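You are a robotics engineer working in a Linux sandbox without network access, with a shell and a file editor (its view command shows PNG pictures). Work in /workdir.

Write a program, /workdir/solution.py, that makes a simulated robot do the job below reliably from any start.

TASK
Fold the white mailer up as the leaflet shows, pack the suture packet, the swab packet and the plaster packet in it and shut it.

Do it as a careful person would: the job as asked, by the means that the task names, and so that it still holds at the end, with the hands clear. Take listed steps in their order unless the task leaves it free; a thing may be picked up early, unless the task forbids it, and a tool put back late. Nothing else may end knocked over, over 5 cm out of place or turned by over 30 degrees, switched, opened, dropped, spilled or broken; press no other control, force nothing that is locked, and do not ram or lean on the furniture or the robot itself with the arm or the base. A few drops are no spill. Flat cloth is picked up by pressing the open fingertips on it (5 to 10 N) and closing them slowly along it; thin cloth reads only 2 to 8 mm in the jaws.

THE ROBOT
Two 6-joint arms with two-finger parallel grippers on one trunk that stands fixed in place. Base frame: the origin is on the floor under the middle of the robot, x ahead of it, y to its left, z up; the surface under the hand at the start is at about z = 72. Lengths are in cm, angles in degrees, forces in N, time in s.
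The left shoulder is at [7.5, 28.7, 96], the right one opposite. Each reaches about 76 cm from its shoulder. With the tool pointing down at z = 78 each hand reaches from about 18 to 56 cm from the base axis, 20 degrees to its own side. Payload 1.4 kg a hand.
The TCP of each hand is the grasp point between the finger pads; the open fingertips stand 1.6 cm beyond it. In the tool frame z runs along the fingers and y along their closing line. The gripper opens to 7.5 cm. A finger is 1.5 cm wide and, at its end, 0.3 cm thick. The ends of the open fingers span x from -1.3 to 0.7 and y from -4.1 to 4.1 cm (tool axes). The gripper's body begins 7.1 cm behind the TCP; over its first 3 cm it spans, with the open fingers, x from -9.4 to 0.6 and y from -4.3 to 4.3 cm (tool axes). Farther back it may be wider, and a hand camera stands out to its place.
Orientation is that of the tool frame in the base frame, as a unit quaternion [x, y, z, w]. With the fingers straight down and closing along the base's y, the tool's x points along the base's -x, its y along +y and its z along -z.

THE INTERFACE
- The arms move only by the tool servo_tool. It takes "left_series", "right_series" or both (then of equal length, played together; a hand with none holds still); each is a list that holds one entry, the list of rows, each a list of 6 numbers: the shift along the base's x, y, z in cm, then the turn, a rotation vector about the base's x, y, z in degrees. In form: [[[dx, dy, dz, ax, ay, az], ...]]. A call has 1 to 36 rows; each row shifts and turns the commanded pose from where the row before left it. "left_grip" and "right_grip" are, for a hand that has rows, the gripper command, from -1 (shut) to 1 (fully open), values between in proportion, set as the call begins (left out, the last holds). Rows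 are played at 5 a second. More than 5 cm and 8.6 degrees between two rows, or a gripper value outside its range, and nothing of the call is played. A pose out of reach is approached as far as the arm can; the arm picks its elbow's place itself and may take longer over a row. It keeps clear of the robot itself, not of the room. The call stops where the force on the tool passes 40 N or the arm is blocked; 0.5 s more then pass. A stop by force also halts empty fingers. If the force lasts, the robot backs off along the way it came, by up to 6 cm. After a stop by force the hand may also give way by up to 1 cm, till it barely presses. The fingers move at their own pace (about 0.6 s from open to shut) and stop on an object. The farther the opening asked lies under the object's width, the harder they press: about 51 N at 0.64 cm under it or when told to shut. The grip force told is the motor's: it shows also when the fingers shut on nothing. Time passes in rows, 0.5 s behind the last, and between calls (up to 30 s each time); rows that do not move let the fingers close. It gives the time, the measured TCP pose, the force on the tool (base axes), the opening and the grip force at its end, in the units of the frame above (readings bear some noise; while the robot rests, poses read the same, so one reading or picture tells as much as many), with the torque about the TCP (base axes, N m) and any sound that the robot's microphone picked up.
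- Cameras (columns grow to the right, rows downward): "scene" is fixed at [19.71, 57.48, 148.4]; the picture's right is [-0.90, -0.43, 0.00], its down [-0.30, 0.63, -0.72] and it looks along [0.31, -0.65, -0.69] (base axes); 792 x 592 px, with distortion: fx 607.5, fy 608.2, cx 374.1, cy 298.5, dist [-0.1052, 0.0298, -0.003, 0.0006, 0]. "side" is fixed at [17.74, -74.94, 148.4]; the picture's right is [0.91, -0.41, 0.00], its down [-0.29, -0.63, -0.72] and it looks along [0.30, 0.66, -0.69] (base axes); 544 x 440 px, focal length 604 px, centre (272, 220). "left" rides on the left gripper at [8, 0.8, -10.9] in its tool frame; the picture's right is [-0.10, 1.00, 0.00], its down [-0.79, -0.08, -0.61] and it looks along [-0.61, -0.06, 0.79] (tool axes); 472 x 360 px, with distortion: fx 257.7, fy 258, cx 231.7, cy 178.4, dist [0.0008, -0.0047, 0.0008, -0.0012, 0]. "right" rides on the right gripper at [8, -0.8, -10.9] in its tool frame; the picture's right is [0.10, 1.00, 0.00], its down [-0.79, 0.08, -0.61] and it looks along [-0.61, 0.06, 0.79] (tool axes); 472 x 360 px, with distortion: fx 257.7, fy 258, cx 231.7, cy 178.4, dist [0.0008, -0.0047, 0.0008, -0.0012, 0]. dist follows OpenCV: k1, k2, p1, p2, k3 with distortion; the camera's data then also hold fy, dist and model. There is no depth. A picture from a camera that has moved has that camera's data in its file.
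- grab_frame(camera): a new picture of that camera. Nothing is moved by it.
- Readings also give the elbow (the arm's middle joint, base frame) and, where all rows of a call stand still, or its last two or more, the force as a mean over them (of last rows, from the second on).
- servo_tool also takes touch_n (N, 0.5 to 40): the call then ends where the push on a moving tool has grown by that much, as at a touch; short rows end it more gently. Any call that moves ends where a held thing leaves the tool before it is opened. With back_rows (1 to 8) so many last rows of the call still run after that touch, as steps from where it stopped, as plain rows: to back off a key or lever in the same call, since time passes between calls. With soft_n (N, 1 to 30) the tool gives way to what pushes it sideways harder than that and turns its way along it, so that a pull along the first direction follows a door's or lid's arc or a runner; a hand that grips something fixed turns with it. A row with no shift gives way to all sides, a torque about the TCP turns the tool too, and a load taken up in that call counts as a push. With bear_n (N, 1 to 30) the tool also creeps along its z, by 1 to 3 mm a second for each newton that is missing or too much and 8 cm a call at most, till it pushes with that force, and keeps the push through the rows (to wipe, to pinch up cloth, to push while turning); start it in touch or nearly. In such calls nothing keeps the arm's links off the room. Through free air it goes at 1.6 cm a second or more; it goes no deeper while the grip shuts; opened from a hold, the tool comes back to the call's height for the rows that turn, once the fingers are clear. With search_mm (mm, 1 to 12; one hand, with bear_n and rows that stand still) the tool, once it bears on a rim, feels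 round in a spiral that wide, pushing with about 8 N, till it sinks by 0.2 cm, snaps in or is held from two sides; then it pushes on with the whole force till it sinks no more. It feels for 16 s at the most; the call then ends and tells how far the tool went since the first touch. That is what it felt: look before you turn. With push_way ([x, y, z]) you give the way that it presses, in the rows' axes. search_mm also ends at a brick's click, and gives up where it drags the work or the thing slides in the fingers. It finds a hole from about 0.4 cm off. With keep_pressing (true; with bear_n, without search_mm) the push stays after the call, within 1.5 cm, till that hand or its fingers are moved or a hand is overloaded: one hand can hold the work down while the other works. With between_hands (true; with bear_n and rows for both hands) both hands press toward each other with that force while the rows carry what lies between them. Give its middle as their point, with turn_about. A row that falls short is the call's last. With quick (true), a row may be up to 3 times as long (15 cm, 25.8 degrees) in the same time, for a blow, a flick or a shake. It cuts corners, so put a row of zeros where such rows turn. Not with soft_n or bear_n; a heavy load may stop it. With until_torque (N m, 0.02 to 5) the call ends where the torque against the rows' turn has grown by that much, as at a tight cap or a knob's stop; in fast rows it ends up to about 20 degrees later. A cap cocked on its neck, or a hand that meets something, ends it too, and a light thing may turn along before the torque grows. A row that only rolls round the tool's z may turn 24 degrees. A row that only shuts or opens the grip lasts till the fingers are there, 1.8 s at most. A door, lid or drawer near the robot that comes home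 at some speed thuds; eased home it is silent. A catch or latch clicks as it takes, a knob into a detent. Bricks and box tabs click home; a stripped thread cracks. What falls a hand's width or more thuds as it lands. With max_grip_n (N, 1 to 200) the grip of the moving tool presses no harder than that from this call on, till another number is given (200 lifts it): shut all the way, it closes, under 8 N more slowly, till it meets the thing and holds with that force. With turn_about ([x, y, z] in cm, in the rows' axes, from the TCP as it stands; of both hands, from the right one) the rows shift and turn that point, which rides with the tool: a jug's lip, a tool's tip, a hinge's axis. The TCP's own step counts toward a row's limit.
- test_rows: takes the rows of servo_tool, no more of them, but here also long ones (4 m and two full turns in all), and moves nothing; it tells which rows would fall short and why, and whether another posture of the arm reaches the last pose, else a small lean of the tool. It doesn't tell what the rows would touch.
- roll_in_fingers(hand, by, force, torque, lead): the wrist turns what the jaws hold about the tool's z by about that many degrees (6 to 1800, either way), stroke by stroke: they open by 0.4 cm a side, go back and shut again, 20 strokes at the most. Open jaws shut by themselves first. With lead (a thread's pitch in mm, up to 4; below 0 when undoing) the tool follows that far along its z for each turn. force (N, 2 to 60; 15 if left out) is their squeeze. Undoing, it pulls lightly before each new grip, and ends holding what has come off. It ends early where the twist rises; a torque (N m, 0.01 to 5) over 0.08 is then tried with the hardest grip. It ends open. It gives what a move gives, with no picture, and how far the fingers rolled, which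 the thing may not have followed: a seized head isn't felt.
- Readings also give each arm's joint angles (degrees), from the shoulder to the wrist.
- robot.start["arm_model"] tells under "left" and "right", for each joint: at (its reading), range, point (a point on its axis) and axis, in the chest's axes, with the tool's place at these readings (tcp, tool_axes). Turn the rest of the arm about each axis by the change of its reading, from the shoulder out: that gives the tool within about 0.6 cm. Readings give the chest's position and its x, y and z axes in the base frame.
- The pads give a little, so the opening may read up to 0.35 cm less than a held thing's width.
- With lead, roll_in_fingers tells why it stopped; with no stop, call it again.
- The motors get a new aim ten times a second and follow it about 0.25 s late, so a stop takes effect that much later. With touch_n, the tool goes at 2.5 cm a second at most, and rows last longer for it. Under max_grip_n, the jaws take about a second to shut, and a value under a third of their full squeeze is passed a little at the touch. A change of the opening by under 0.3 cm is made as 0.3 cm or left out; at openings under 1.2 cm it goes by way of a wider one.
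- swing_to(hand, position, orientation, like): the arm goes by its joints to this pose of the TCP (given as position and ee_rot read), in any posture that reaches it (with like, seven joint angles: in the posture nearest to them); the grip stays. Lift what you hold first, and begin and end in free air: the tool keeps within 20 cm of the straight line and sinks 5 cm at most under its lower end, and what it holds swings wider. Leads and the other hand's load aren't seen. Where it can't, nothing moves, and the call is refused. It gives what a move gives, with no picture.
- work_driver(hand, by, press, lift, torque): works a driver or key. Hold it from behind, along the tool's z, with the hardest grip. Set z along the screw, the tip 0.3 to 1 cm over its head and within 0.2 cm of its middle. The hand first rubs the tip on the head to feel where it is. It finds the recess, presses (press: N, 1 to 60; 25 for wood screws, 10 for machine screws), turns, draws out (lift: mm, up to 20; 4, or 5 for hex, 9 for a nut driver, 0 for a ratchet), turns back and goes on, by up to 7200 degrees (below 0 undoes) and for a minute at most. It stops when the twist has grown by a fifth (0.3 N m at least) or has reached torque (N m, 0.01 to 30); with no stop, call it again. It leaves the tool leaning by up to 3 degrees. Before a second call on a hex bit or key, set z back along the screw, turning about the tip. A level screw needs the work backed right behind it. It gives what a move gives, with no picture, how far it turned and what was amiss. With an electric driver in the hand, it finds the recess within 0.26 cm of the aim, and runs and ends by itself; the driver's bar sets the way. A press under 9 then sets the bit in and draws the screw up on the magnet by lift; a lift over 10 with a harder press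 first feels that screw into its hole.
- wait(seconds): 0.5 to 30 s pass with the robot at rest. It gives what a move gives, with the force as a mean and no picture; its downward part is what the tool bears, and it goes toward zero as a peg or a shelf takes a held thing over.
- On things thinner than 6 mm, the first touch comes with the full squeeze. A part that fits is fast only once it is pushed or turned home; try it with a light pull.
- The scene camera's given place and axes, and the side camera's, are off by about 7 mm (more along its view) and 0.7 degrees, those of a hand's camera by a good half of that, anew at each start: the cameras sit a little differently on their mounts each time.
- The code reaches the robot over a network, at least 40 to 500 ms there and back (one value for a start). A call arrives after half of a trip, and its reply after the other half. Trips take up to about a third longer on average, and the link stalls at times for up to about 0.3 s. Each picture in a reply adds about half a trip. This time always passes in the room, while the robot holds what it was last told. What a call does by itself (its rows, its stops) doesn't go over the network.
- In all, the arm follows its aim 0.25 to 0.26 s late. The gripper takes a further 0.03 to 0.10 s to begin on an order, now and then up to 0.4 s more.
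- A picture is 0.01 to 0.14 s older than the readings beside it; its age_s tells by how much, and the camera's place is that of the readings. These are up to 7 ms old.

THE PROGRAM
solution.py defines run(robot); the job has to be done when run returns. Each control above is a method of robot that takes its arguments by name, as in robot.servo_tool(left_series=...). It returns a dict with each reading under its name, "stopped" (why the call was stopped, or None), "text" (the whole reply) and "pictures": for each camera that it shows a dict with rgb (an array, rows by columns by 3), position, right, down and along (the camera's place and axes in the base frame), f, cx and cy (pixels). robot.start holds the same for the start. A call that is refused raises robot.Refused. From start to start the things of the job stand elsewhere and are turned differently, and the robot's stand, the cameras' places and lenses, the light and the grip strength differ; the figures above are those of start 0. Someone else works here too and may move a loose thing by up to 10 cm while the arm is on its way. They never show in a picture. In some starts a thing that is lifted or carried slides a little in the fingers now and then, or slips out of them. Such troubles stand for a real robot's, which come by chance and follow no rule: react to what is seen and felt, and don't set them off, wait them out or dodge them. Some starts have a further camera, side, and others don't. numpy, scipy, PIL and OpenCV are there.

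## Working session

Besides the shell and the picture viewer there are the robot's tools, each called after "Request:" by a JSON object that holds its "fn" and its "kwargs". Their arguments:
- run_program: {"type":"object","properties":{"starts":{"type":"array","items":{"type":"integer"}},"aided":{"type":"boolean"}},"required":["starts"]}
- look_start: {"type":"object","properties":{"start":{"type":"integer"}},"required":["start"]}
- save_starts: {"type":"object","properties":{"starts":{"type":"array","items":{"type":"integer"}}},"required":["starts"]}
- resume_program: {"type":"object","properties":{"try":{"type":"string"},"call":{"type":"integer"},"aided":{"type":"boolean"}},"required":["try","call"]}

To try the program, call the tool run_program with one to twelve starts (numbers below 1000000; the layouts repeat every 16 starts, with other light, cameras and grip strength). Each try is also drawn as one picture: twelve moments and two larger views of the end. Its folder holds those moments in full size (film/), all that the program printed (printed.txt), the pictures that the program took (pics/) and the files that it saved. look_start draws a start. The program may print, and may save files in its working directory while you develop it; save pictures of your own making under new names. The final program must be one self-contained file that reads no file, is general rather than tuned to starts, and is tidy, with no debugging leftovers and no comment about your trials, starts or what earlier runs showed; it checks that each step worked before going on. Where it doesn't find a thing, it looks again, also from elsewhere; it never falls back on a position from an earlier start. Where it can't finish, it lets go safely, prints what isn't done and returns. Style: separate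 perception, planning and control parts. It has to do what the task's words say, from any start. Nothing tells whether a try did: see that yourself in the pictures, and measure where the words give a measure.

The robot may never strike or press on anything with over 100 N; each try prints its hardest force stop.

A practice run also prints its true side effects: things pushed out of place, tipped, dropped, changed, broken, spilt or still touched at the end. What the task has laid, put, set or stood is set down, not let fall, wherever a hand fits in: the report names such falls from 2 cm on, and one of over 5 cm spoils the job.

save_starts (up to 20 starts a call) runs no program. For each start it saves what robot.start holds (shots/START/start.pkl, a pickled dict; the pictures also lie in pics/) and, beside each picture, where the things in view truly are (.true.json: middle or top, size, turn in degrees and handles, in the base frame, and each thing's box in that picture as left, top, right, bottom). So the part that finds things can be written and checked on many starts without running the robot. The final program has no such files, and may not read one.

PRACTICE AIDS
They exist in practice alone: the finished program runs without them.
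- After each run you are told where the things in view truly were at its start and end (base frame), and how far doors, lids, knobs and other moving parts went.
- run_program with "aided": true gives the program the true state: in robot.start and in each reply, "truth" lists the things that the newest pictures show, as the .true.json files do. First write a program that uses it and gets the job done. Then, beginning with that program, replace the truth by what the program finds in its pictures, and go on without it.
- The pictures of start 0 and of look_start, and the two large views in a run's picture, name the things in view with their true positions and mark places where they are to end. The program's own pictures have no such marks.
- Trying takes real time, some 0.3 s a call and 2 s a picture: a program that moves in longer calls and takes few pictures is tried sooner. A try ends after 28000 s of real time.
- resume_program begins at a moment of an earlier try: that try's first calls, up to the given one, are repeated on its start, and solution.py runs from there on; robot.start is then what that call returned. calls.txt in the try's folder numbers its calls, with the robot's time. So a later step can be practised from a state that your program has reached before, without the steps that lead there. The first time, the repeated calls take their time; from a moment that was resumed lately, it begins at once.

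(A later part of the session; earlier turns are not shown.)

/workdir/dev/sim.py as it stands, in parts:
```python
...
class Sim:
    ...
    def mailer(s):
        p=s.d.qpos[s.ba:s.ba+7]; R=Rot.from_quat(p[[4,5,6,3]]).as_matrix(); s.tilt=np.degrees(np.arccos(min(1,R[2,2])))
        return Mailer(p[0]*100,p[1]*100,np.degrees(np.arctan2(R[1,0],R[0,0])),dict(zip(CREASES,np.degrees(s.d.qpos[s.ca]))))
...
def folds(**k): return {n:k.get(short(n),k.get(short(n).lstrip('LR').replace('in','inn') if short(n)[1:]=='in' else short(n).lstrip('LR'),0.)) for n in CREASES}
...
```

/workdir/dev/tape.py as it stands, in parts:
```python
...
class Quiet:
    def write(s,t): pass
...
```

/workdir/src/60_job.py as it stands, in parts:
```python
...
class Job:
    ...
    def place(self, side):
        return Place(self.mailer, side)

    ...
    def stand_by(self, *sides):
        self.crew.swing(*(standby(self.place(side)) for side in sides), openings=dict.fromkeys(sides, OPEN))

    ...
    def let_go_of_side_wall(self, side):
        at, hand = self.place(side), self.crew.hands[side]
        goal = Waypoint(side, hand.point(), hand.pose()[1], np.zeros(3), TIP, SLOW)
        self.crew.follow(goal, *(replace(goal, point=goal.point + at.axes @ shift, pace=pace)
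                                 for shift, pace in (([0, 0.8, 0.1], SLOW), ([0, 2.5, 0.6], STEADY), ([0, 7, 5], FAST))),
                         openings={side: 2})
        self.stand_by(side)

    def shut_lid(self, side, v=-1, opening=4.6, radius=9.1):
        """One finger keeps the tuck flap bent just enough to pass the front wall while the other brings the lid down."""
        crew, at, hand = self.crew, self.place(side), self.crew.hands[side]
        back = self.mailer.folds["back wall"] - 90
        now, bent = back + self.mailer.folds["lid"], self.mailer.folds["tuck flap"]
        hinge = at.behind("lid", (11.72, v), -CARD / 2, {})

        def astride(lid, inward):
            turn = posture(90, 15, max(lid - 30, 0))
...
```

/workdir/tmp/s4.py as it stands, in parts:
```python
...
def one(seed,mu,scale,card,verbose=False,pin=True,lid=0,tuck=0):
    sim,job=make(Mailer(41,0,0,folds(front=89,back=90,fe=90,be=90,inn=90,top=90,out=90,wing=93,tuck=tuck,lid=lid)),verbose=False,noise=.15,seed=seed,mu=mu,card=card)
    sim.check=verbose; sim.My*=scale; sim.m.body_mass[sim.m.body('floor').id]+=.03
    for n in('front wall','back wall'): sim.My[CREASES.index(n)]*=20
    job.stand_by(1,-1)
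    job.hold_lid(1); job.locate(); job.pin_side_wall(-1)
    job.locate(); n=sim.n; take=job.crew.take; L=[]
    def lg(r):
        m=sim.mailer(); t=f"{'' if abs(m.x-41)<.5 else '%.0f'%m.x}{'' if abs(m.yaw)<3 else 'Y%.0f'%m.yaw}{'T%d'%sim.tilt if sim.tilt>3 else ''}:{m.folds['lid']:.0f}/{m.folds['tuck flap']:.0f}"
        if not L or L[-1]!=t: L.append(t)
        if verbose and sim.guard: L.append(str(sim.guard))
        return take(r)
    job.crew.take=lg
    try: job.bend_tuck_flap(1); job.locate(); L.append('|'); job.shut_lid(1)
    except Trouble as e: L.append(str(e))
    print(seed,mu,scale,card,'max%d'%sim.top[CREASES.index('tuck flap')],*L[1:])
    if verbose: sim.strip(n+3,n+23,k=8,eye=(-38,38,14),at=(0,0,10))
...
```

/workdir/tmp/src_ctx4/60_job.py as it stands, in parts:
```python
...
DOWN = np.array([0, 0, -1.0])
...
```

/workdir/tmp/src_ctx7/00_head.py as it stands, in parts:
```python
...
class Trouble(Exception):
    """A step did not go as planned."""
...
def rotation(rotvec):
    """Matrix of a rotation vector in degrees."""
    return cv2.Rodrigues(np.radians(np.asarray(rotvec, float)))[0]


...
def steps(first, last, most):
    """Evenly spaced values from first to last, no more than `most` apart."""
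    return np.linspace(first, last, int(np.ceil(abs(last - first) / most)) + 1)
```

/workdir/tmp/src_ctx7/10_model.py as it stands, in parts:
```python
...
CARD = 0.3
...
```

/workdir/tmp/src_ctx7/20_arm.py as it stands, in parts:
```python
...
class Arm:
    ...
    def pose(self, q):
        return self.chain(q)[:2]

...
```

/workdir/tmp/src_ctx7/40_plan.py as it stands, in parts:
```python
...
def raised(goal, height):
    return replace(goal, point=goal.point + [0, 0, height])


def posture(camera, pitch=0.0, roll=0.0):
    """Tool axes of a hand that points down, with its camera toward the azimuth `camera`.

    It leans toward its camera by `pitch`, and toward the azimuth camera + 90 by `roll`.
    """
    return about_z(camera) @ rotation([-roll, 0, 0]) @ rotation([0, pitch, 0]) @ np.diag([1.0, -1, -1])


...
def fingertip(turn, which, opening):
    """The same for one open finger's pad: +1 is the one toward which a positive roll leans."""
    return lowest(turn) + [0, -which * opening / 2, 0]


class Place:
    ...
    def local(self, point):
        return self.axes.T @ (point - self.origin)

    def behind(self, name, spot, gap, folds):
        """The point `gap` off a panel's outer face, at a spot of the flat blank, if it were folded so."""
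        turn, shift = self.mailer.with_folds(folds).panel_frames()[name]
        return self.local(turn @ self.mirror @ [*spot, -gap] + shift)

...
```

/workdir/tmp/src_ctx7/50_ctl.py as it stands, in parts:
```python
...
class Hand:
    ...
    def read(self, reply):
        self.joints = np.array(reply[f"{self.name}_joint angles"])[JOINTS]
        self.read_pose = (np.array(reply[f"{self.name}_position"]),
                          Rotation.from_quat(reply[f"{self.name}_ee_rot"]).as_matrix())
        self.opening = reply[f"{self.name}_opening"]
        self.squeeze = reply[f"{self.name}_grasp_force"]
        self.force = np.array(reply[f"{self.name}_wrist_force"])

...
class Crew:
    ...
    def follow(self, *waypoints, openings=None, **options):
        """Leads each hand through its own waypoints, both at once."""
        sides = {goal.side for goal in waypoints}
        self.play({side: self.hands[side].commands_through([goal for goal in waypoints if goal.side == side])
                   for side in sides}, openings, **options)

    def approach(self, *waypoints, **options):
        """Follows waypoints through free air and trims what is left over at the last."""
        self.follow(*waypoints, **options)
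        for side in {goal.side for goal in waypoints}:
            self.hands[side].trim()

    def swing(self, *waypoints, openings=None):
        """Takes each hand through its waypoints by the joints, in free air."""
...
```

View /workdir/tmp/m.png

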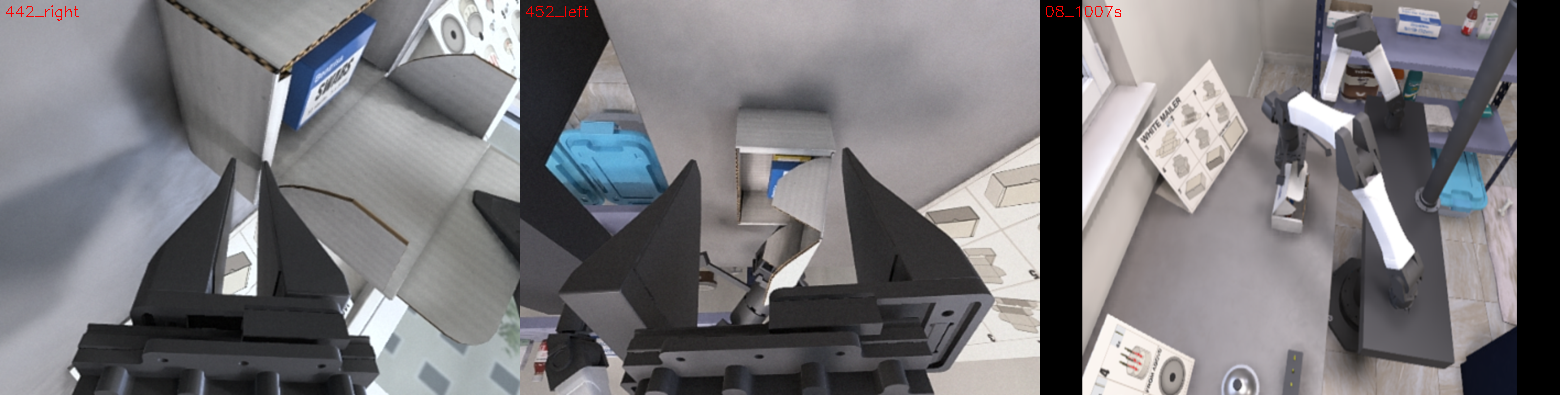

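```bash
cd /workdir && cat src/00_head.py src/10_model.py src/40_plan.py src/50_ctl.py
```

```text
"""Folds the white mailer up, packs the three packets in it and shuts it.

Lengths are in cm, angles in degrees, forces in N. The mailer's own frame has its origin on the
table under the middle of its floor, u toward the lid, v to the left of that and z up.
"""
import re
from dataclasses import dataclass, field, replace

import cv2
import numpy as np
from scipy.ndimage import map_coordinates
from scipy.spatial.transform import Rotation

TABLE_Z = 72.0
LEFT, RIGHT = 1, -1
SIDE_NAME = {LEFT: "left", RIGHT: "right"}


class Trouble(Exception):
    """A step did not go as planned."""


# ======================================================================================
# Geometry
# ======================================================================================

def unit(vector):
    vector = np.asarray(vector, float)
    return vector / np.linalg.norm(vector, axis=-1, keepdims=True)


def cross_matrix(a):
    return np.array([[0, -a[2], a[1]], [a[2], 0, -a[0]], [-a[1], a[0], 0]])


def rotation(rotvec):
    """Matrix of a rotation vector in degrees."""
    return cv2.Rodrigues(np.radians(np.asarray(rotvec, float)))[0]


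def rotvec_of(matrix):
    return np.degrees(Rotation.from_matrix(matrix).as_rotvec())


def about_z(angle):
    return rotation([0, 0, angle])


def cosd(angle):
    return np.cos(np.radians(angle))


def sind(angle):
    return np.sin(np.radians(angle))


def wrapped(angle, period=360):
    return (angle + period / 2) % period - period / 2


def steps(first, last, most):
    """Evenly spaced values from first to last, no more than `most` apart."""
    return np.linspace(first, last, int(np.ceil(abs(last - first) / most)) + 1)


# ======================================================================================
# The mailer: panels joined by creases
# ======================================================================================

CARD = 0.3
HALF_DEPTH, HALF_WIDTH, HEIGHT = 5.4, 9.32, 6.32
LID_DEPTH = 10.48


@dataclass
class Panel:
    parent: str
    crease: tuple       # a point (u, v) of the crease that joins it to its parent, on the flat blank
    axis: tuple         # direction (u, v) about which it folds up
    outline: list       # convex outline on the flat blank


def rectangle(u0, u1, v0, v1):
    return [(u0, v0), (u1, v0), (u1, v1), (u0, v1)]


def part(side, name):
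    return f"{SIDE_NAME[side]} {name}"


def make_panels():
    tuck = [(22.2, 7.9), (25.9, 7.85), (26.9, 7.55), (27.6, 6.85), (27.9, 5.85)]
    ear = [(5.85, 9.0), (5.85, 13.7), (6.2, 14.1), (9.95, 14.1), (11.35, 11.7), (11.4, 9.0)]
    wing = [(11.9, 8.25), (12.6, 10.3), (14.2, 12.3), (16.4, 13.75), (19.6, 13.75), (21.45, 8.25)]
    panels = {
        "floor": Panel("", (0, 0), (0, 0), rectangle(-5.4, 5.4, -9.32, 9.32)),
        "front wall": Panel("floor", (-5.4, 0), (0, 1), rectangle(-11.7, -5.4, -9.1, 9.1)),
        "back wall": Panel("floor", (5.4, 0), (0, -1), rectangle(5.4, 11.72, -9.1, 9.1)),
        "lid": Panel("back wall", (11.72, 0), (0, -1), rectangle(11.72, 22.2, -8.35, 8.35)),
        "tuck flap": Panel("lid", (22.2, 0), (0, -1), [(u, -v) for u, v in tuck] + tuck[::-1]),
    }
    for side in (LEFT, RIGHT):
        for name, parent, crease, outline in (
                ("front ear", "front wall", 9.0, [(-u, v) for u, v in ear]),
                ("back ear", "back wall", 9.0, ear),
                ("outer wall", "floor", 9.32, rectangle(-5.52, 5.52, 9.32, 15.64)),
                ("wall top", part(side, "outer wall"), 15.64, rectangle(-5.15, 5.15, 15.64, 16.3)),
                ("inner wall", part(side, "wall top"), 16.3,
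                 [(-5.15, 16.3), (5.15, 16.3), (4.85, 22.5), (-4.85, 22.5)]),
                ("lid wing", "lid", 8.25, wing)):
            panels[part(side, name)] = Panel(parent, (0, side * crease), (side, 0),
                                             [(u, side * v) for u, v in outline])
    for panel in panels.values():
        outline = np.array(panel.outline, float)
        turns_left = cv2.contourArea(np.float32(outline), oriented=True) > 0
        panel.outline = outline if turns_left else outline[::-1]
    return panels


PANELS = make_panels()
CREASES = [name for name in PANELS if name != "floor"]


@dataclass
class Mailer:
    """Where the mailer lies and how far each crease is folded."""
    x: float
    y: float
    yaw: float
    folds: dict = field(default_factory=lambda: dict.fromkeys(CREASES, 0.0))

    @property
    def origin(self):
        return np.array([self.x, self.y, TABLE_Z])

    def with_folds(self, folds):
        return replace(self, folds={**self.folds, **folds})

    def panel_frames(self):
        """For each panel, the turn and shift that take it from the flat blank to where it is."""
        frames = {"floor": (about_z(self.yaw), self.origin)}
        for name in CREASES:
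            panel = PANELS[name]
            turn = rotation(np.array([*panel.axis, 0]) * self.folds[name])
            pivot = np.array([*panel.crease, CARD / 2])
            parent_turn, parent_shift = frames[panel.parent]
            frames[name] = parent_turn @ turn, parent_turn @ (pivot - turn @ pivot) + parent_shift
        return frames




@dataclass
class Packet:
    name: str
    length: float
    width: float
    x: float = 0.0
    y: float = 0.0
    yaw: float = 0.0    # of its length
# ======================================================================================
# Planning: waypoints in the mailer's frame
# ======================================================================================

OPEN = 7.5
DOWN = np.array([0, 0, -1.0])
TIP = np.array([-0.3, 0, 1.6])      # the end of the shut fingers in the tool frame
PADS = np.array([-0.5, 0, 0.8])     # where they hold a packet
SLOW, STEADY, FAST = 0.4, 1.0, 3.0  # cm a row


@dataclass
class Waypoint:
    side: int
    point: np.ndarray
    turn: np.ndarray
    push: np.ndarray    # the force that the hand is to exert there
    at: np.ndarray      # the point of the hand that is meant, in the tool frame
    pace: float


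def raised(goal, height):
    return replace(goal, point=goal.point + [0, 0, height])


def posture(camera, pitch=0.0, roll=0.0):
    """Tool axes of a hand that points down, with its camera toward the azimuth `camera`.

    It leans toward its camera by `pitch`, and toward the azimuth camera + 90 by `roll`.
    """
    return about_z(camera) @ rotation([-roll, 0, 0]) @ rotation([0, pitch, 0]) @ np.diag([1.0, -1, -1])


def lowest(turn):
    """The point of the shut fingers' end that meets a level surface first."""
    return TIP + [np.clip(-3 * turn[2, 0], -0.5, 0.5), 0, 0]


def fingertip(turn, which, opening):
    """The same for one open finger's pad: +1 is the one toward which a positive roll leans."""
    return lowest(turn) + [0, -which * opening / 2, 0]


class Place:
    """Makes waypoints for one hand in the mailer's frame, mirrored so that v runs to the hand's side."""

    def __init__(self, mailer, side):
        self.mailer, self.side, self.origin = mailer, side, mailer.origin
        self.mirror = np.diag([1.0, side, 1.0])
        self.axes = about_z(mailer.yaw) @ self.mirror

    def __call__(self, point, turn, pace=STEADY, push=(0, 0, 0), at=TIP):
        return Waypoint(self.side, self.origin + self.axes @ point, self.axes @ turn @ self.mirror,
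                        self.axes @ push, self.mirror @ at, pace)

    def local(self, point):
        return self.axes.T @ (point - self.origin)

    def behind(self, name, spot, gap, folds):
        """The point `gap` off a panel's outer face, at a spot of the flat blank, if it were folded so."""
        turn, shift = self.mailer.with_folds(folds).panel_frames()[name]
        return self.local(turn @ self.mirror @ [*spot, -gap] + shift)

    def sweep(self, name, keys, pace=STEADY):
        """Waypoints behind a panel as it folds, through keys (fold, u, v, gap, posture)."""
        way = []
        for (*first, first_turn), (*last, last_turn) in zip(keys, keys[1:]):
            for share in steps(0, 1, 8 / max(abs(last[0] - first[0]), 8))[bool(way):]:
                fold, u, v, gap = first + share * (np.array(last) - first)
                turn = rotation(share * rotvec_of(last_turn @ first_turn.T)) @ first_turn
                point = self.behind(name, (u, v), gap, {name: fold})
                way.append(self(np.maximum(point, [-np.inf, -np.inf, 1.2]), turn, pace))
        return way


def parked(side):
    return Place(Mailer(0, 0, 0), side)((30, 33, 24), posture(170), FAST)


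def standby(at):
    """Clear of the mailer however it is folded, with the hand's camera on it."""
    return at((-3, 21, 18), posture(100, 20), FAST)


EDGES_DOWN = posture(270, -50)      # the fingers' slanting edges lie level
EDGE = np.array([-2.4, 0, -0.3])    # a point of these edges


def on_ears(at, walls, share=1.0):
    """Waypoint and opening of fingers that lie on a side's ears, a share of the way to these folds of the walls."""
    folds, ears = at.mailer.folds, [part(at.side, "front ear"), part(at.side, "back ear")]
    reach = np.interp(folds["front wall"] + folds["back wall"], (120, 150), (3.8, 3.1))
    then = {name: folds[name] + share * (fold - folds[name])
            for name, fold in zip(["front wall", "back wall", *ears], [*walls, 88, 88])}
    front, back = (at.behind(ear, (way * (12.93 - 0.585 * reach), 9 + reach), -CARD / 2, then)
                   for ear, way in zip(ears, (-1, 1)))
    span = back - front
    turn = rotation([0, -np.degrees(np.arctan2(span[2], span[0])), 0]) @ EDGES_DOWN
    return at((front + back) / 2, turn, SLOW, at=EDGE), np.linalg.norm(span) - 1.2


def there_and_back(way):
    return way, [replace(goal, pace=max(goal.pace, 1.2)) for goal in way[-2::-1]]


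# The ways of shut fingers that get behind a flap and push it so far over that it springs back to square.

def front_wall_way(at):
    upright, turn = posture(90, 25), posture(90, 25, 20)
    u = -HALF_DEPTH - HEIGHT * cosd(at.mailer.folds["front wall"]) - 1.7
    over = at.sweep("front wall", [(90, -10.3, 0, 0.3, turn), (120, -10.3, 0, 0.3, turn), (152, -10.6, 0, 0.1, upright)])
    return there_and_back([at((u, 14, 13), upright), at((u, 0, 10), upright, FAST), at((u, 0, 2.5), upright),
                           at((min(u + 3, -7.5), 0, 3), turn), *over, replace(over[-1], push=12 * DOWN)])


def back_wall_way(at):
    now, low, high = at.mailer.folds["back wall"], posture(180, 25, -50), posture(180, 10, -45)
    up = at.sweep("back wall", [(now, 23.3, 16, 2.5, low), (now, 23.3, 6.3, 2.5, low), (now + 10, 23.3, 6.3, 1.2, low),
                                (max(now + 15, 90), 23.3, 6.3, 0.6, high)])
    over = at.sweep("back wall", [(95, 23.3, 6.3, 0.6, high), (122, 21, 6.3, 0.4, posture(140, 0, -30)),
                                  (128, 15, 4, 0.4, posture(100, 15, -15)), (132, 10.8, 2, 0.3, posture(90, 20, -10)),
                                  (152, 10.8, 2, 0.1, posture(90, 20))])
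    away = at.sweep("back wall", [(75, 23.3, 6.3, 1, high), (75, 23.3, 17, 1, high)], 1.5)
    return [at((10, 21, 16), low), *up, *over, replace(over[-1], push=12 * DOWN)], [*over[::-1], *away]


def front_ear_way(at):
    name, first = part(at.side, "front ear"), posture(90, 40, 20)
    now = at.mailer.folds[name]
    way = at.sweep(name, [(now, -7.4, 13.2, 2, first), (now + 10, -7.4, 13.2, 0.4, first),
                          (max(now + 15, 90), -7.4, 12.9, 0.5, posture(90, 45, 5)),
                          (156, -7.4, 12.8, 0.2, posture(90, 35, -5))], 0.8)
    return there_and_back([raised(way[0], 9), *way])


def back_ear_way(at):
    name, first = part(at.side, "back ear"), posture(180, 10, -55)
    now = at.mailer.folds[name]
    start = at.sweep(name, [(now, 7.8, 17, 2, first), (now, 7.8, 12.3, 2, first), (now + 10, 7.8, 12.3, 0.6, first),
                            (max(now + 15, 60), 7.8, 12.3, 0.6, posture(180, 20, -52))], 0.8)
    over = at.sweep(name, [(65, 7.8, 12.3, 0.6, posture(180, 20, -52)), (90, 7.8, 12.3, 0.5, posture(180, 28, -50)),
                           (125, 7.8, 12.3, 0.6, posture(180, 42, -40)), (154, 7.8, 12.3, 0.5, posture(180, 44, -25))], 0.8)
    return [at((2, 21, 12), first), *start, *over], [*there_and_back(over)[1], at((1, 18, 8), first, 2)]


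def wing_way(at):
    name, first = part(at.side, "lid wing"), posture(180, 10, -55)
    now = at.mailer.folds[name]
    way = at.sweep(name, [(now, 16.6, 17, 2, first), (now, 16.6, 12.6, 2, first), (now + 10, 16.6, 12.6, 0.6, first),
                          (max(now + 15, 90), 16.6, 12.6, 0.5, posture(180, 28, -55)),
                          (145, 16.6, 12.6, 0.5, posture(180, 42, -48)), (178, 16.6, 12.4, 0.2, posture(180, 45, -45))], 0.8)
    there, back = there_and_back([at((2, 21, 14), first), *way])
    return [*there, replace(there[-1], push=at.axes @ [4, 0, 0])], back
# ======================================================================================
# Control
# ======================================================================================

class Hand:
    """Turns waypoints into poses to command, feeding friction, sag and the wanted push forward."""

    def __init__(self, start, side):
        self.side, self.name = side, SIDE_NAME[side]
        self.arm = Arm(start, side)
        self.read(start)
        self.forget_plan()

    def read(self, reply):
        self.joints = np.array(reply[f"{self.name}_joint angles"])[JOINTS]
        self.read_pose = (np.array(reply[f"{self.name}_position"]),
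                          Rotation.from_quat(reply[f"{self.name}_ee_rot"]).as_matrix())
        self.opening = reply[f"{self.name}_opening"]
        self.squeeze = reply[f"{self.name}_grasp_force"]
        self.force = np.array(reply[f"{self.name}_wrist_force"])

    def forget_plan(self):
        """Starts afresh from the readings."""
        self.planned, self.moving, self.push, self.load = self.joints, np.zeros(6), np.zeros(3), np.zeros(6)
        self.command = self.read_pose

    def pose(self):
        return self.arm.true_pose(self.joints - FLEX * self.load, self.moving)

    def point(self, at=TIP):
        tcp, turn = self.pose()
        return tcp + turn @ at

    def command_for(self, q, at=TIP, push=np.zeros(3)):
        self.moving = np.clip(self.moving + 4 * (q - self.planned) / FRICTION_LAG, -1, 1)
        self.planned, self.push = q, push
        tcp, tool = self.arm.pose(q)
        self.load = self.arm.torques(q, tcp + tool @ at, push)
        aim = (q + (FRICTION_LAG + BACKLASH) * self.moving - SAG * self.arm.weight_torques(q)
               + (np.degrees(1 / STIFFNESS) + FLEX) * self.load)
        return self.arm.pose(np.clip(aim, self.arm.limits[0] + 0.5, self.arm.limits[1] - 0.5))

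    def joints_for(self, point, turn, at):
        q = self.arm.readings_for(point, turn, self.planned, at)
        if q is None:
            self.forget_plan()
            raise Trouble(f"the {self.name} hand can't reach {np.round(point)}")
        return q

    def commands_through(self, waypoints):
        commands = []
        for goal in waypoints:
            tcp, turn = self.arm.true_pose(self.planned, 0)
            point, push = tcp + turn @ goal.at, self.push
            twist = rotvec_of(goal.turn @ turn.T)
            count = int(max(np.linalg.norm(goal.point - point) / goal.pace,
                            np.linalg.norm(twist) / min(7.5, 4 * goal.pace),
                            np.linalg.norm(goal.push - push) / 6)) + 1
            for share in np.arange(1, count + 1) / count:
                q = self.joints_for(point + share * (goal.point - point), rotation(twist * share) @ turn, goal.at)
                commands.append(self.command_for(q, goal.at, push + share * (goal.push - push)))
        return commands

    def commands_by_joints(self, goal):
        """The way to a waypoint along a straight line in the joints' angles."""
        first, last = self.planned, self.joints_for(goal.point, goal.turn, goal.at)
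        count = int((np.abs(last - first) / [4, 4, 5, 6, 6, 8]).max()) + 1
        return [self.command_for(first + share * (last - first)) for share in np.arange(1, count + 1) / count]

    def step_to(self, command):
        step = np.r_[command[0] - self.command[0], rotvec_of(command[1] @ self.command[1].T)]
        self.command = command
        return step

    def trim(self, gain=0.6):
        """In free air: makes up for the distance between the planned pose and the one read."""
        wanted, wanted_turn = self.arm.pose(self.planned + BACKLASH * self.moving)
        position, turn = self.arm.pose(self.joints)
        self.command = (self.command[0] + gain * (position - wanted),
                        rotation(gain * rotvec_of(turn @ wanted_turn.T)) @ self.command[1])


class Crew:
    """The two hands and the cameras."""

    def __init__(self, robot):
        self.robot = robot
        self.hands = {side: Hand(robot.start, side) for side in (LEFT, RIGHT)}
        self.clicks = 0

    def take(self, reply):
        """Notes a reply. Tells the row in which a call ended because something slipped from the fingers."""
        for hand in self.hands.values():
            hand.read(reply)
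        self.clicks += str(reply.get("heard")).count("click")
        stopped = reply["stopped"] or ""
        slipped = re.search(r"row (\d+).*left the tool", stopped)
        if not slipped and (stopped or any("out of reach" in key for key in reply)):
            for hand in self.hands.values():
                hand.forget_plan()
            raise Trouble(stopped or "a hand fell short of its pose")
        return int(slipped[1]) if slipped else None

    def play(self, commands, openings=None, rest=1, **options):
        """Plays commands ({side: poses}) together, with the grippers set to `openings` ({side: cm})."""
        openings = openings or {}
        hands = [self.hands[side] for side in {*commands, *openings}]
        own = [commands.get(hand.side) or [hand.command] for hand in hands]
        queue = [[poses[min(index, len(poses) - 1)] for poses in own] for index in range(max(map(len, own)) + rest)]
        for side, opening in openings.items():
            options[f"{SIDE_NAME[side]}_grip"] = float(np.clip(2 * opening / OPEN - 1, -1, 1))
        while queue:
            rows, taken = [], []
            while queue and len(rows) < 30:
                step = np.array([hand.step_to(pose) for hand, pose in zip(hands, queue[0])])
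                parts = int((np.linalg.norm(step.reshape(-1, 2, 3), axis=2) / [4.9, 8.5]).max()) + 1
                rows += [step / parts] * parts
                taken += [None] * (parts - 1) + [queue.pop(0)]
            series = {f"{hand.name}_series": [np.array(rows)[:, index].tolist()] for index, hand in enumerate(hands)}
            slipped_in = self.take(self.robot.servo_tool(**series, **options))
            if slipped_in:
                queue[:0] = filter(None, taken[slipped_in - 1:])
                resting = {side: [hand.command] for side, hand in self.hands.items() if hand not in hands}
                for hand in self.hands.values():    # a stop takes both hands' commands back to where they are
                    hand.command = hand.read_pose
                if resting:
                    self.play(resting, rest=0)

    def follow(self, *waypoints, openings=None, **options):
        """Leads each hand through its own waypoints, both at once."""
        sides = {goal.side for goal in waypoints}
        self.play({side: self.hands[side].commands_through([goal for goal in waypoints if goal.side == side])
                   for side in sides}, openings, **options)

    def approach(self, *waypoints, **options):
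        """Follows waypoints through free air and trims what is left over at the last."""
        self.follow(*waypoints, **options)
        for side in {goal.side for goal in waypoints}:
            self.hands[side].trim()

    def swing(self, *waypoints, openings=None):
        """Takes each hand through its waypoints by the joints, in free air."""
        commands = {}
        for goal in waypoints:
            commands.setdefault(goal.side, []).extend(self.hands[goal.side].commands_by_joints(goal))
        self.play(commands, openings, rest=2)
        for side in commands:
            self.hands[side].trim(0.4)

    def grip(self, side, opening, force=200, rest=4):
        self.play({}, {side: opening}, rest=rest, max_grip_n=force)
        return self.hands[side].opening

    def wait(self, seconds):
        self.take(self.robot.wait(seconds=seconds))

    def look(self, camera):
        """A view from a fixed camera (by name) or from a hand's (by side)."""
        name = SIDE_NAME.get(camera, camera)
        view = View(self.robot.grab_frame(camera=name)["pictures"][name])
        if camera in self.hands:
            hand = self.hands[camera]
            view.read_pose, view.joints, view.moving = hand.read_pose, hand.joints, hand.moving
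            view.position, view.axes = hand.arm.true_camera(view)
        return view
```

```bash
cd /workdir
python3 - <<'EOF'
s=open('src/60_job.py').read()
i=s.index('    def shut_lid')
s=s[:i]+'''    def shut_lid(self, side, v=-1.5, opening=4.4, radius=9.7):
        """One finger keeps the tuck flap bent just enough to pass the front wall while the other brings the lid down."""
        crew, at, hand = self.crew, self.place(side), self.crew.hands[side]
        back = self.mailer.folds["back wall"] - 90
        now, bent = back + self.mailer.folds["lid"], self.mailer.folds["tuck flap"]
        hinge = at.behind("lid", (11.72, v), -CARD / 2, {})

        def polar(which):
            u, _, z = at.local(hand.point(fingertip(hand.pose()[1], which, hand.opening) * [1, side, 1])) - hinge
            return np.hypot(u, z), np.degrees(np.arctan2(-u, z))

        def astride(angle, inward, onward):
            turn, about_hinge = posture(90, 15, np.clip(angle - 66, 0, 14)), rotation([0, -angle, 0])
            return at(hinge + about_hinge @ [0, 0, radius], turn, 0.7, about_hinge @ [-onward, 0, -inward], fingertip(turn, 1, opening))

        def pressing(lid, lean, wide, gap=0.0, force=3):
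            turn = posture(90, 15, lean)
            point = at.behind("lid", (17.5, v), gap, {"lid": lid - back})
            return at(point, turn, 0.6, force * DOWN, fingertip(turn, -1, wide))

        turn = posture(90, 15)
        over = [at(at.behind("tuck flap", (26.6, v), 0, {"tuck flap": fold}), turn, 0.6, 2 * DOWN, fingertip(turn, 1, opening))
                for fold in steps(bent, 108, 12)]
        first = replace(over[0], push=np.zeros(3))
        crew.swing(replace(first, point=first.point + at.axes @ [0, 12, 2.5]), openings={side: opening})
        crew.approach(replace(raised(first, 2), pace=2))
        crew.follow(first, *over[1:])
        inward, onward = 2.5, 1.5
        for angle in (50, 60, 68, 75, 81, 85, 85):
            crew.follow(astride(angle, inward, onward))
            distance, reached = polar(1)
            inward = np.clip(inward + 2 * (distance - radius), 0, 4.5)
            onward = np.clip(onward + 0.3 * (angle - reached), 0, 5)
            self.trace(distance, reached, polar(-1)[1], inward, onward)
        if polar(-1)[1] < 62:
            raise Trouble("the lid does not come down")
        crew.follow(pressing(71, 14, opening + 1), openings={side: opening + 1})
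        crew.follow(pressing(74, 3, 6), pressing(80, 0, 7), openings={side: 7})
        self.let_go_of_side_wall(-side)
        crew.follow(pressing(90, 0, 7), pressing(90, 0, 7, force=12), rest=3)
        crew.follow(pressing(90, 0, 7), pressing(90, 0, 7, 2, 0), replace(pressing(90, 0, 7, 10, 0), pace=2))
        self.stand_by(side)

    def trace(self, *values):
        pass
'''
open('src/60_job.py','w').write(s)
EOF
cat dev/load.py | head -30
sed -i 's/^CASES=.*/CASES=((0,1,1.2,.6),(1,.45,1.7,.45),(2,.7,1,.8),(3,.4,1.2,.45),(4,1.2,.7,.8),(5,.5,1,.6))/' tmp/s4.py
sed -i "s/    job.crew.take=lg/    job.crew.take=lg; job.trace=lambda *a:L.append('(%.1f %.0f %.0f i%.0f o%.0f)'%a) if verbose or TR else 0/; s/^def one/TR=1\ndef one/" tmp/s4.py
time python3 tmp/s4.py
```

```text
"""exec the src parts into one namespace for offline tests"""
import glob,sys
sys.path.insert(0,'/workdir/dev')
for _f in sorted(glob.glob('/workdir/src/[0-9]*.py')): exec(compile(open(_f).read(),_f,'exec'),globals())
np.set_printoptions(precision=2,suppress=True,linewidth=200)
def overlay(view,mailer,span=3,k=2):
    im=cv2.resize(view.rgb[:,:,::-1],None,fx=k,fy=k,interpolation=cv2.INTER_CUBIC); o=Outline(view,mailer); off,f=o.match(span)
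    for p,a,b in zip(o.pixels,off,f): cv2.circle(im,tuple(np.int32(((p+.5)*k-.5)*16)),20,(0,200,0) if b and abs(a)<1.3 else (0,0,255),-1,16,4)
    return im
0 1 1.2 0.6 max87 :0/54 :36/27 :13/42 :14/43 :15/43 | :15/44 :25/70 :31/66 (12.5 41 22 i4 o4) :52/75 (11.2 59 42 i4 o5) :71/62 (10.9 73 63 i4 o3) :78/67 (10.7 81 70 i4 o1) :81/70 (10.5 84 71 i4 o1) :82/70 (10.5 84 72 i4 o1) :82/70 (10.4 84 72 i4 o1) :83/55 :83/48 :83/46 :83/45 :87/37 :50/43 :49/43
1 0.45 1.7 0.45 max86 :1/53 :38/26 :17/41 :17/42 :16/43 | :16/43 :34/72 :42/78 (11.3 54 36 i4 o0) :49/85 (10.8 60 42 i4 o0) :55/85 (10.6 65 48 i4 o1) :64/84 (10.5 73 57 i4 o2) :74/79 (10.5 81 67 i4 o2) :81/70 (10.4 86 74 i4 o1) :81/69 (10.4 86 74 i4 o1) :81/54 :80/47 :80/45 :80/44 :87/40 :49/43 :48/43
2 0.7 1 0.8 max113 :1/55 :39/25 :16/42 :17/42 | :17/43 :29/86 :34/96 (10.4 51 29 i4 o1) :41/112 (9.4 58 35 i3 o2) :45/113 (9.4 62 39 i3 o4) :61/108 (9.7 75 56 i3 o4) :68/107 (9.7 81 64 i3 o4) :75/103 (9.8 85 71 i3 o4) :76/102 (9.8 86 71 i3 o4) :75/99 :75/100 :76/100 :92/88 :91/88
3 0.4 1.2 0.45 max85 :1/54 :41/23 :18/40 :18/41 :18/42 | :18/42 :42/52 :50/45 (9.3 48 22 i2 o2) :60/44 (8.9 58 34 i0 o2) :71/44 (9.6 70 53 i0 o2) :76/43 (9.6 75 57 i0 o2) :82/43 (9.6 80 63 i0 o2) :84/43 (9.6 84 68 i0 o3) :85/43 (9.6 84 68 i0 o3) :86/43 :82/46 :82/44 :82/43 :87/37 :51/43 :49/42
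4 1.2 0.7 0.8 max90 :0/55 :38/25 :15/42 :16/43 | :16/43 :28/68 :39/56 (13.1 45 28 i4 o3) :50/90 (10.4 57 37 i4 o4) :72/70 (10.6 72 60 i4 o3) :77/79 (10.3 78 64 i4 o2) :78/77 (10.3 80 64 i4 o2) :81/75 (10.3 83 68 i4 o3) :81/74 (10.3 83 69 i4 o3) :84/58 :86/48 :86/47 :86/46 :88/23 :53/43 :53/44
5 0.5 1 0.6 max123 :-1/55 :35/28 :14/43 :14/44 :15/44 | :15/44 :15/45 :29/85 :41/95 (10.7 54 35 i4 o0) :45/116 (9.6 57 34 i4 o1) :45/124 (9.0 64 41 i3 o2) :51/123 (9.1 72 49 i2 o3) :59/122 (9.4 79 58 i1 o4) :69/119 (9.7 84 69 i1 o4) :69/119 (9.7 85 69 i1 o4) :71/102 :74/101 :76/100 :92/88 :91/89
10 1 1.2 0.6 max115 :-0/53 :38/26 :15/42 :16/42 :15/43 :16/44 | :16/44 :24/87 :30/94 (10.9 48 27 i4 o2) :39/115 (9.5 58 36 i4 o3) :43/115 (9.5 62 40 i4 o4) :51/115 (9.5 70 48 i3 o5) :61/113 (9.6 78 58 i3 o5) :71/109 (9.8 83 67 i3 o5) :72/109 (9.7 84 68 i3 o5) :73/99 :75/99 :75/100 :92/88 :91/88
11 0.45 1.7 0.45 max85 :1/53 :40/26 :18/41 :18/42 :17/42 | :17/42 :36/72 :44/79 (11.3 55 38 i4 o0) :49/86 (10.8 59 42 i4 o0) :56/86 (10.6 64 47 i4 o1) :66/83 (10.5 74 57 i4 o2) :75/78 (10.5 82 67 i4 o2) :82/70 (10.4 86 73 i4 o1) :82/69 (10.3 86 74 i4 o1) :82/53 :81/46 :81/45 :81/44 :87/40 :49/43 :48/43
12 0.7 1 0.8 max114 :6/54 :43/22 :20/40 :18/40 :19/40 | :19/40 :37/80 :41/87 (10.9 53 34 i4 o0) :45/114 (9.3 57 34 i4 o1) :51/114 (9.3 65 44 i3 o2) :58/114 (9.3 73 52 i2 o3) :63/113 (9.4 79 58 i2 o4) :73/109 (9.6 84 68 i1 o4) :73/108 (9.7 85 69 i1 o4) :75/100 :76/99 :77/99 :92/88 :91/88
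13 0.4 1.2 0.45 max83 :2/53 :42/22 :18/39 :18/40 :18/41 | :18/41 :43/52 :52/44 (9.3 49 23 i2 o2) :61/43 (8.9 58 34 i0 o2) :71/43 (9.6 70 53 i0 o2) :77/43 (9.6 76 58 i0 o2) :83/42 (9.6 81 64 i0 o2) :86/42 (9.5 85 69 i0 o2) :86/42 (9.5 85 69 i0 o2) :86/40 :83/45 :83/44 :83/43 :87/36 :51/42 :50/42
14 1.2 0.7 0.8 max108 :0/54 :39/24 :15/41 :16/41 :16/42 :17/43 | :17/43 :23/97 :28/103 (10.1 48 25 i3 o2) :35/109 (9.7 55 32 i3 o3) :51/103 (9.9 66 47 i4 o4) :62/99 (9.9 74 57 i4 o4) :64/98 (9.9 75 55 i4 o5) :65/98 (9.8 76 56 i4 o5) :65/99 (9.7 76 56 i4 o5) the lid does not come down
15 0.5 1 0.6 max83 :3/56 :40/26 :17/43 :17/42 :16/42 :17/42 | :17/42 :41/51 :50/44 (9.2 50 23 i1 o2) :58/43 (9.0 58 34 i0 o2) :70/43 (9.6 69 52 i0 o2) :76/43 (9.6 75 58 i0 o2) :82/42 (9.6 81 64 i0 o1) :86/42 (9.6 85 71 i0 o1) :86/42 (9.6 85 71 i0 o1) :86/40 :83/43 :83/42 :84/42 :87/33 :51/41 :50/42
real	3m28.730s
user	3m14.842s
sys	0m0.413s
```

```bash
cd /workdir; grep -h -o -E "(lid|tuck|front|back|[LR](fe|be|out|top|in|wing))=-[0-9]+" runs/*/log.txt | sort -t= -k2 -n | uniq | head -20; cat tmp/60_job_clamp.py | sed -n '/def bend_tuck/,$p' | head -70; grep -E "tuck=|lid=" runs/046_start3/log.txt | cut -c1-150 | tail -30
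```

```text
Rwing=-31
Rwing=-17
Lbe=-12
Rbe=-12
Rwing=-12
Lbe=-7
Lbe=-6
Lfe=-5
Ltop=-5
Rfe=-5
Rtop=-5
Lbe=-4
Lfe=-4
Rbe=-4
Rfe=-4
Rtop=-4
Lbe=-3
Lfe=-3
Rbe=-3
Rfe=-3
    def bend_tuck_flap(self, side):
        now = self.mailer.folds["tuck flap"]
        self.crew.follow(*(self.on_tuck_flap(side, fold, force=np.interp(fold, (30, 60), (8, 3))) for fold in steps(now, 92, 10)),
                         *(self.on_tuck_flap(side, fold, force=2) for fold in (80, 70, 60)))
        self.let_go_of_lid(side, 52)

    def shut_lid(self, side):
        crew, at, hand = self.crew, self.place(side), self.crew.hands[side]
        back = self.mailer.folds["back wall"] - 90
        now, bent = back + self.mailer.folds["lid"], self.mailer.folds["tuck flap"]

        def astride(lid, tuck, lever, inward=0, onward=0):
            folds = {"lid": lid - back, "tuck flap": tuck}
            upper, lower = at.behind("lid", (22.2 - lever, 1), 0, folds), at.behind("tuck flap", (22.2 + lever, 1), 0, folds)
            turn = posture(90, 10, max(lid + tuck / 2 - 90, now))
            push = rotation([0, -lid, 0]) @ [-onward, 0, -inward]
            return at((upper + lower) / 2, turn, 0.7, push), abs((upper - lower) @ turn[:, 1])

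        def pressing(lid, lean, gap=0.0, force=2):
            turn = posture(90, 10, lean)
            point = at.behind("lid", (19.0, 1), gap, {"lid": lid - back})
            return at(point, turn, 0.6, force * DOWN, fingertip(turn, -1, 4.8))

        turn = posture(90, 10, now)
        over = [at(at.behind("tuck flap", (25.8, 1), 0, {"tuck flap": fold}), turn, 0.6, 2 * DOWN, fingertip(turn, 1, 4.8))
                for fold in steps(bent, 130, 12)]
        first = replace(over[0], push=np.zeros(3))
        crew.swing(replace(first, point=first.point + at.axes @ [0, 12, 2.5]), openings={side: 4.8})
        crew.approach(replace(raised(first, 2), pace=2))
        crew.follow(first, *over[1:])
        crew.follow(astride(now, 150, 3.1, 1)[0], openings={side: 2.6}, max_grip_n=12)
        crew.follow(astride(now, 178, 3.1)[0], openings={side: 0}, max_grip_n=40, rest=3)
        ridge = at.behind("lid", (22.2, 1), 0, {})
        lever = np.linalg.norm((at.local(hand.point()) - ridge)[::2])
        way = [astride(lid, 178, lever, 2, 0.02 * lid)[0] for lid in steps(now, max(now + 5, 60), 8)]
        crew.follow(*way)
        if np.linalg.norm(hand.point() - way[-1].point) > 1.6:
            raise Trouble("the lid does not come down")
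        for lid, tuck in ((63, 158), (66, 140), (70, 127), (74, 114)):
            goal, opening = astride(lid, tuck, lever, 0.7, 1.5)
            crew.follow(goal, openings={side: opening})
        crew.follow(pressing(79, 22), pressing(85, 10), pressing(90, -3), openings={side: 4.8})
        crew.follow(pressing(90, -3, force=15), rest=3)
        crew.follow(pressing(90, -3), pressing(90, -3, 2, 0), replace(pressing(90, 0, 10, 0), pace=2))
        self.stand_by(side)
354 t889 follow<push_along box 41.9 -0.5 1 T8 | lid=6 tuck=6 Lwing=172 | l [ 5.4  4.5 11.3] F[ 6 -3 -1] op0.0
357 t903 swing<stand_by box 41.8 -0.5 1 T6 | lid=4 | l [-2.7 21.  18.2] F[-5 -1  0] op7.5
360 t906 follow<let_go_of_lid box 41.7 -0.6 1 | tuck=0 | r [ 6.2  1.1 19.9] F[ 4 -2 -3] op0.2 g52
361 t908 grip<let_go_of_lid box 41.7 -0.6 1 | lid=1 | r [ 5.4  1.8 18.6] F[ 5 -4  1] op4.0
375 t946 follow<push_along box 41.8 -0.5 1 T6 | lid=5 tuck=5 Rwing=172 | r [ 5.2  4.6 11.4] F[ 6 -1 -1] op0.0
381 t969 follow<bend_tuck_flap box 42.3 -0.5 1 | tuck=81 | l [ 3.2  1.8 16.8] F[1 3 0] op0.2 g52
382 t972 follow<bend_tuck_flap box 42.4 -0.4 1 | tuck=58 | l [ 3.4  1.8 17.2] F[0 0 1] op0.2 g52
383 t973 follow<let_go_of_lid box 42.3 -0.4 1 | tuck=52 | l [ 3.6  1.8 17.3] F[0 1 1] op0.2 g52
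384 t975 grip<let_go_of_lid box 42.3 -0.4 1 | lid=2 tuck=42 | l [ 3.6  1.8 17.3] F[0 1 3] op4.0
393 t996 follow<shut_lid box 42.3 -0.4 1 | lid=6 tuck=111 | l [ 1.5  1.3 15.6] F[ 7 -5 -4] op4.8
394 t999 follow<shut_lid box 42.4 -0.4 1 | lid=1 tuck=143 | l [ 3.9  1.  13.9] F[-3  4 -2] op2.6 g2
395 t1000 follow<shut_lid box 42.7 -0.5 0 | tuck=172 | l [ 4.5  1.  13.9] F[ 5 -2  0] op0.6 g51
396 t1006 follow<shut_lid box 42.8 -0.5 1 | lid=59 | l [-1.6  1.1  9.9] F[ 0 -1 -4] op0.6 g51
397 t1008 follow<shut_lid box 42.8 -0.5 1 | lid=56 tuck=159 | l [-1.7  1.   9.9] F[1 1 0] op1.4 g4
398 t1010 follow<shut_lid box 42.8 -0.5 1 | lid=59 tuck=144 | l [-2.2  1.1  9.3] F[ 0 -1  0] op2.2 g3
399 t1012 follow<shut_lid box 42.8 -0.5 1 | tuck=132 | l [-2.6  1.   8.8] F[ 1 -2 -3] op3.0 g3
400 t1013 follow<shut_lid box 42.8 -0.5 1 | lid=68 tuck=120 | l [-3.1  1.   7.9] F[ 2 -3 -3] op3.6
401 t1018 follow<shut_lid box 42.8 -0.5 1 | lid=88 tuck=102 | l [-1.7  1.4  6.7] F[ 3 -3 -3] op4.8
402 t1020 follow<shut_lid box 42.6 -0.5 1 | lid=92 | l [-1.7  1.5  6.2] F[  2  -1 -15] op4.8
403 t1023 follow<shut_lid box 42.3 -0.5 1 | lid=61 tuck=106 | l [-1.9  1.3 16.2] F[-1  0  2] op4.8
411 t1041 follow<<module> box 42.4 -0.5 1 | lid=87 tuck=102 | l [-3.3  0.   7. ] F[ 0  1 -2] op0.0
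413 t1044 follow<<module> box 42.4 -0.5 1 | lid=92 | l [-3.7  0.4  5.6] F[  1   0 -28] op0.0
415 t1050 follow<<module> box 42.3 -0.5 1 | lid=65 tuck=105 | l [-3.   0.4 15.2] F[0 0 1] op0.0
```

```bash
cd /workdir && f=$(grep -l "Rwing=-31" runs/*/log.txt | head -1); echo $f; grep -E "Rwing=" $f | cut -c1-170 | head -20; grep -E "lid=-" runs/*/log.txt | cut -c1-170 | head; grep -E "Lbe=-12" -A3 runs/*/log.txt | cut -c1-200 | head -8
```

```text
runs/030_start3/log.txt
94 t238 follow<back_wall box 37.6 1.3 0 T5 | back=91 lid=11 Rtop=3 Rwing=-31 | l [ 4.3  6.4 17.8] F[ 2 -1 -1] op0.0
95 t242 follow<back_wall box 37.6 1.3 0 | lid=25 Rbe=-4 Rout=-0 Rtop=0 Rwing=-17 | l [-8.8  6.   7.5] F[-2 -3 -7] op0.0
102 t272 follow<unpin box 36.8 2.3 -6 | Rbe=-1 Rwing=-12 | r [ 2.6 19.  12.6] F[1 0 3] op7.5
runs/047_start3/log.txt:371 t929 grip<hold_lid box 42.0 -0.5 1 | lid=-0 | l [ 5.3  1.8 17.9] F[ 6 -4  0] op0.2 g53
runs/047_start3/log.txt:383 t971 follow<pin_side_wall box 42.2 -0.3 0 | lid=-1 | r [0.1 9.3 6.7] F[  7 -11 -24] op1.3 g5
runs/035_start3/log.txt:132 t360 follow<push_along box 37.3 1.7 -3 | back=143 lid=1 Lbe=-12 Rbe=-12 | l [0.4 2.4 4.1] F[  1  -1 -15] op0.0
runs/035_start3/log.txt-133 t368 follow<push_along box 37.3 1.7 -3 | Lbe=-3 Rbe=-3 Rout=-3 | l [ 0.9  6.4 16.3] F[-5  1  0] op0.0
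runs/035_start3/log.txt-134 t372 follow<push_along box 37.3 1.7 -3 | back=78 | l [10.7 17.3 17.2] F[7 1 0] op0.0
runs/035_start3/log.txt-135 t378 swing<stand_by box 37.3 1.7 -3 |  | l [-3.6 21.  18.1] F[-3  0  0] op7.5
```

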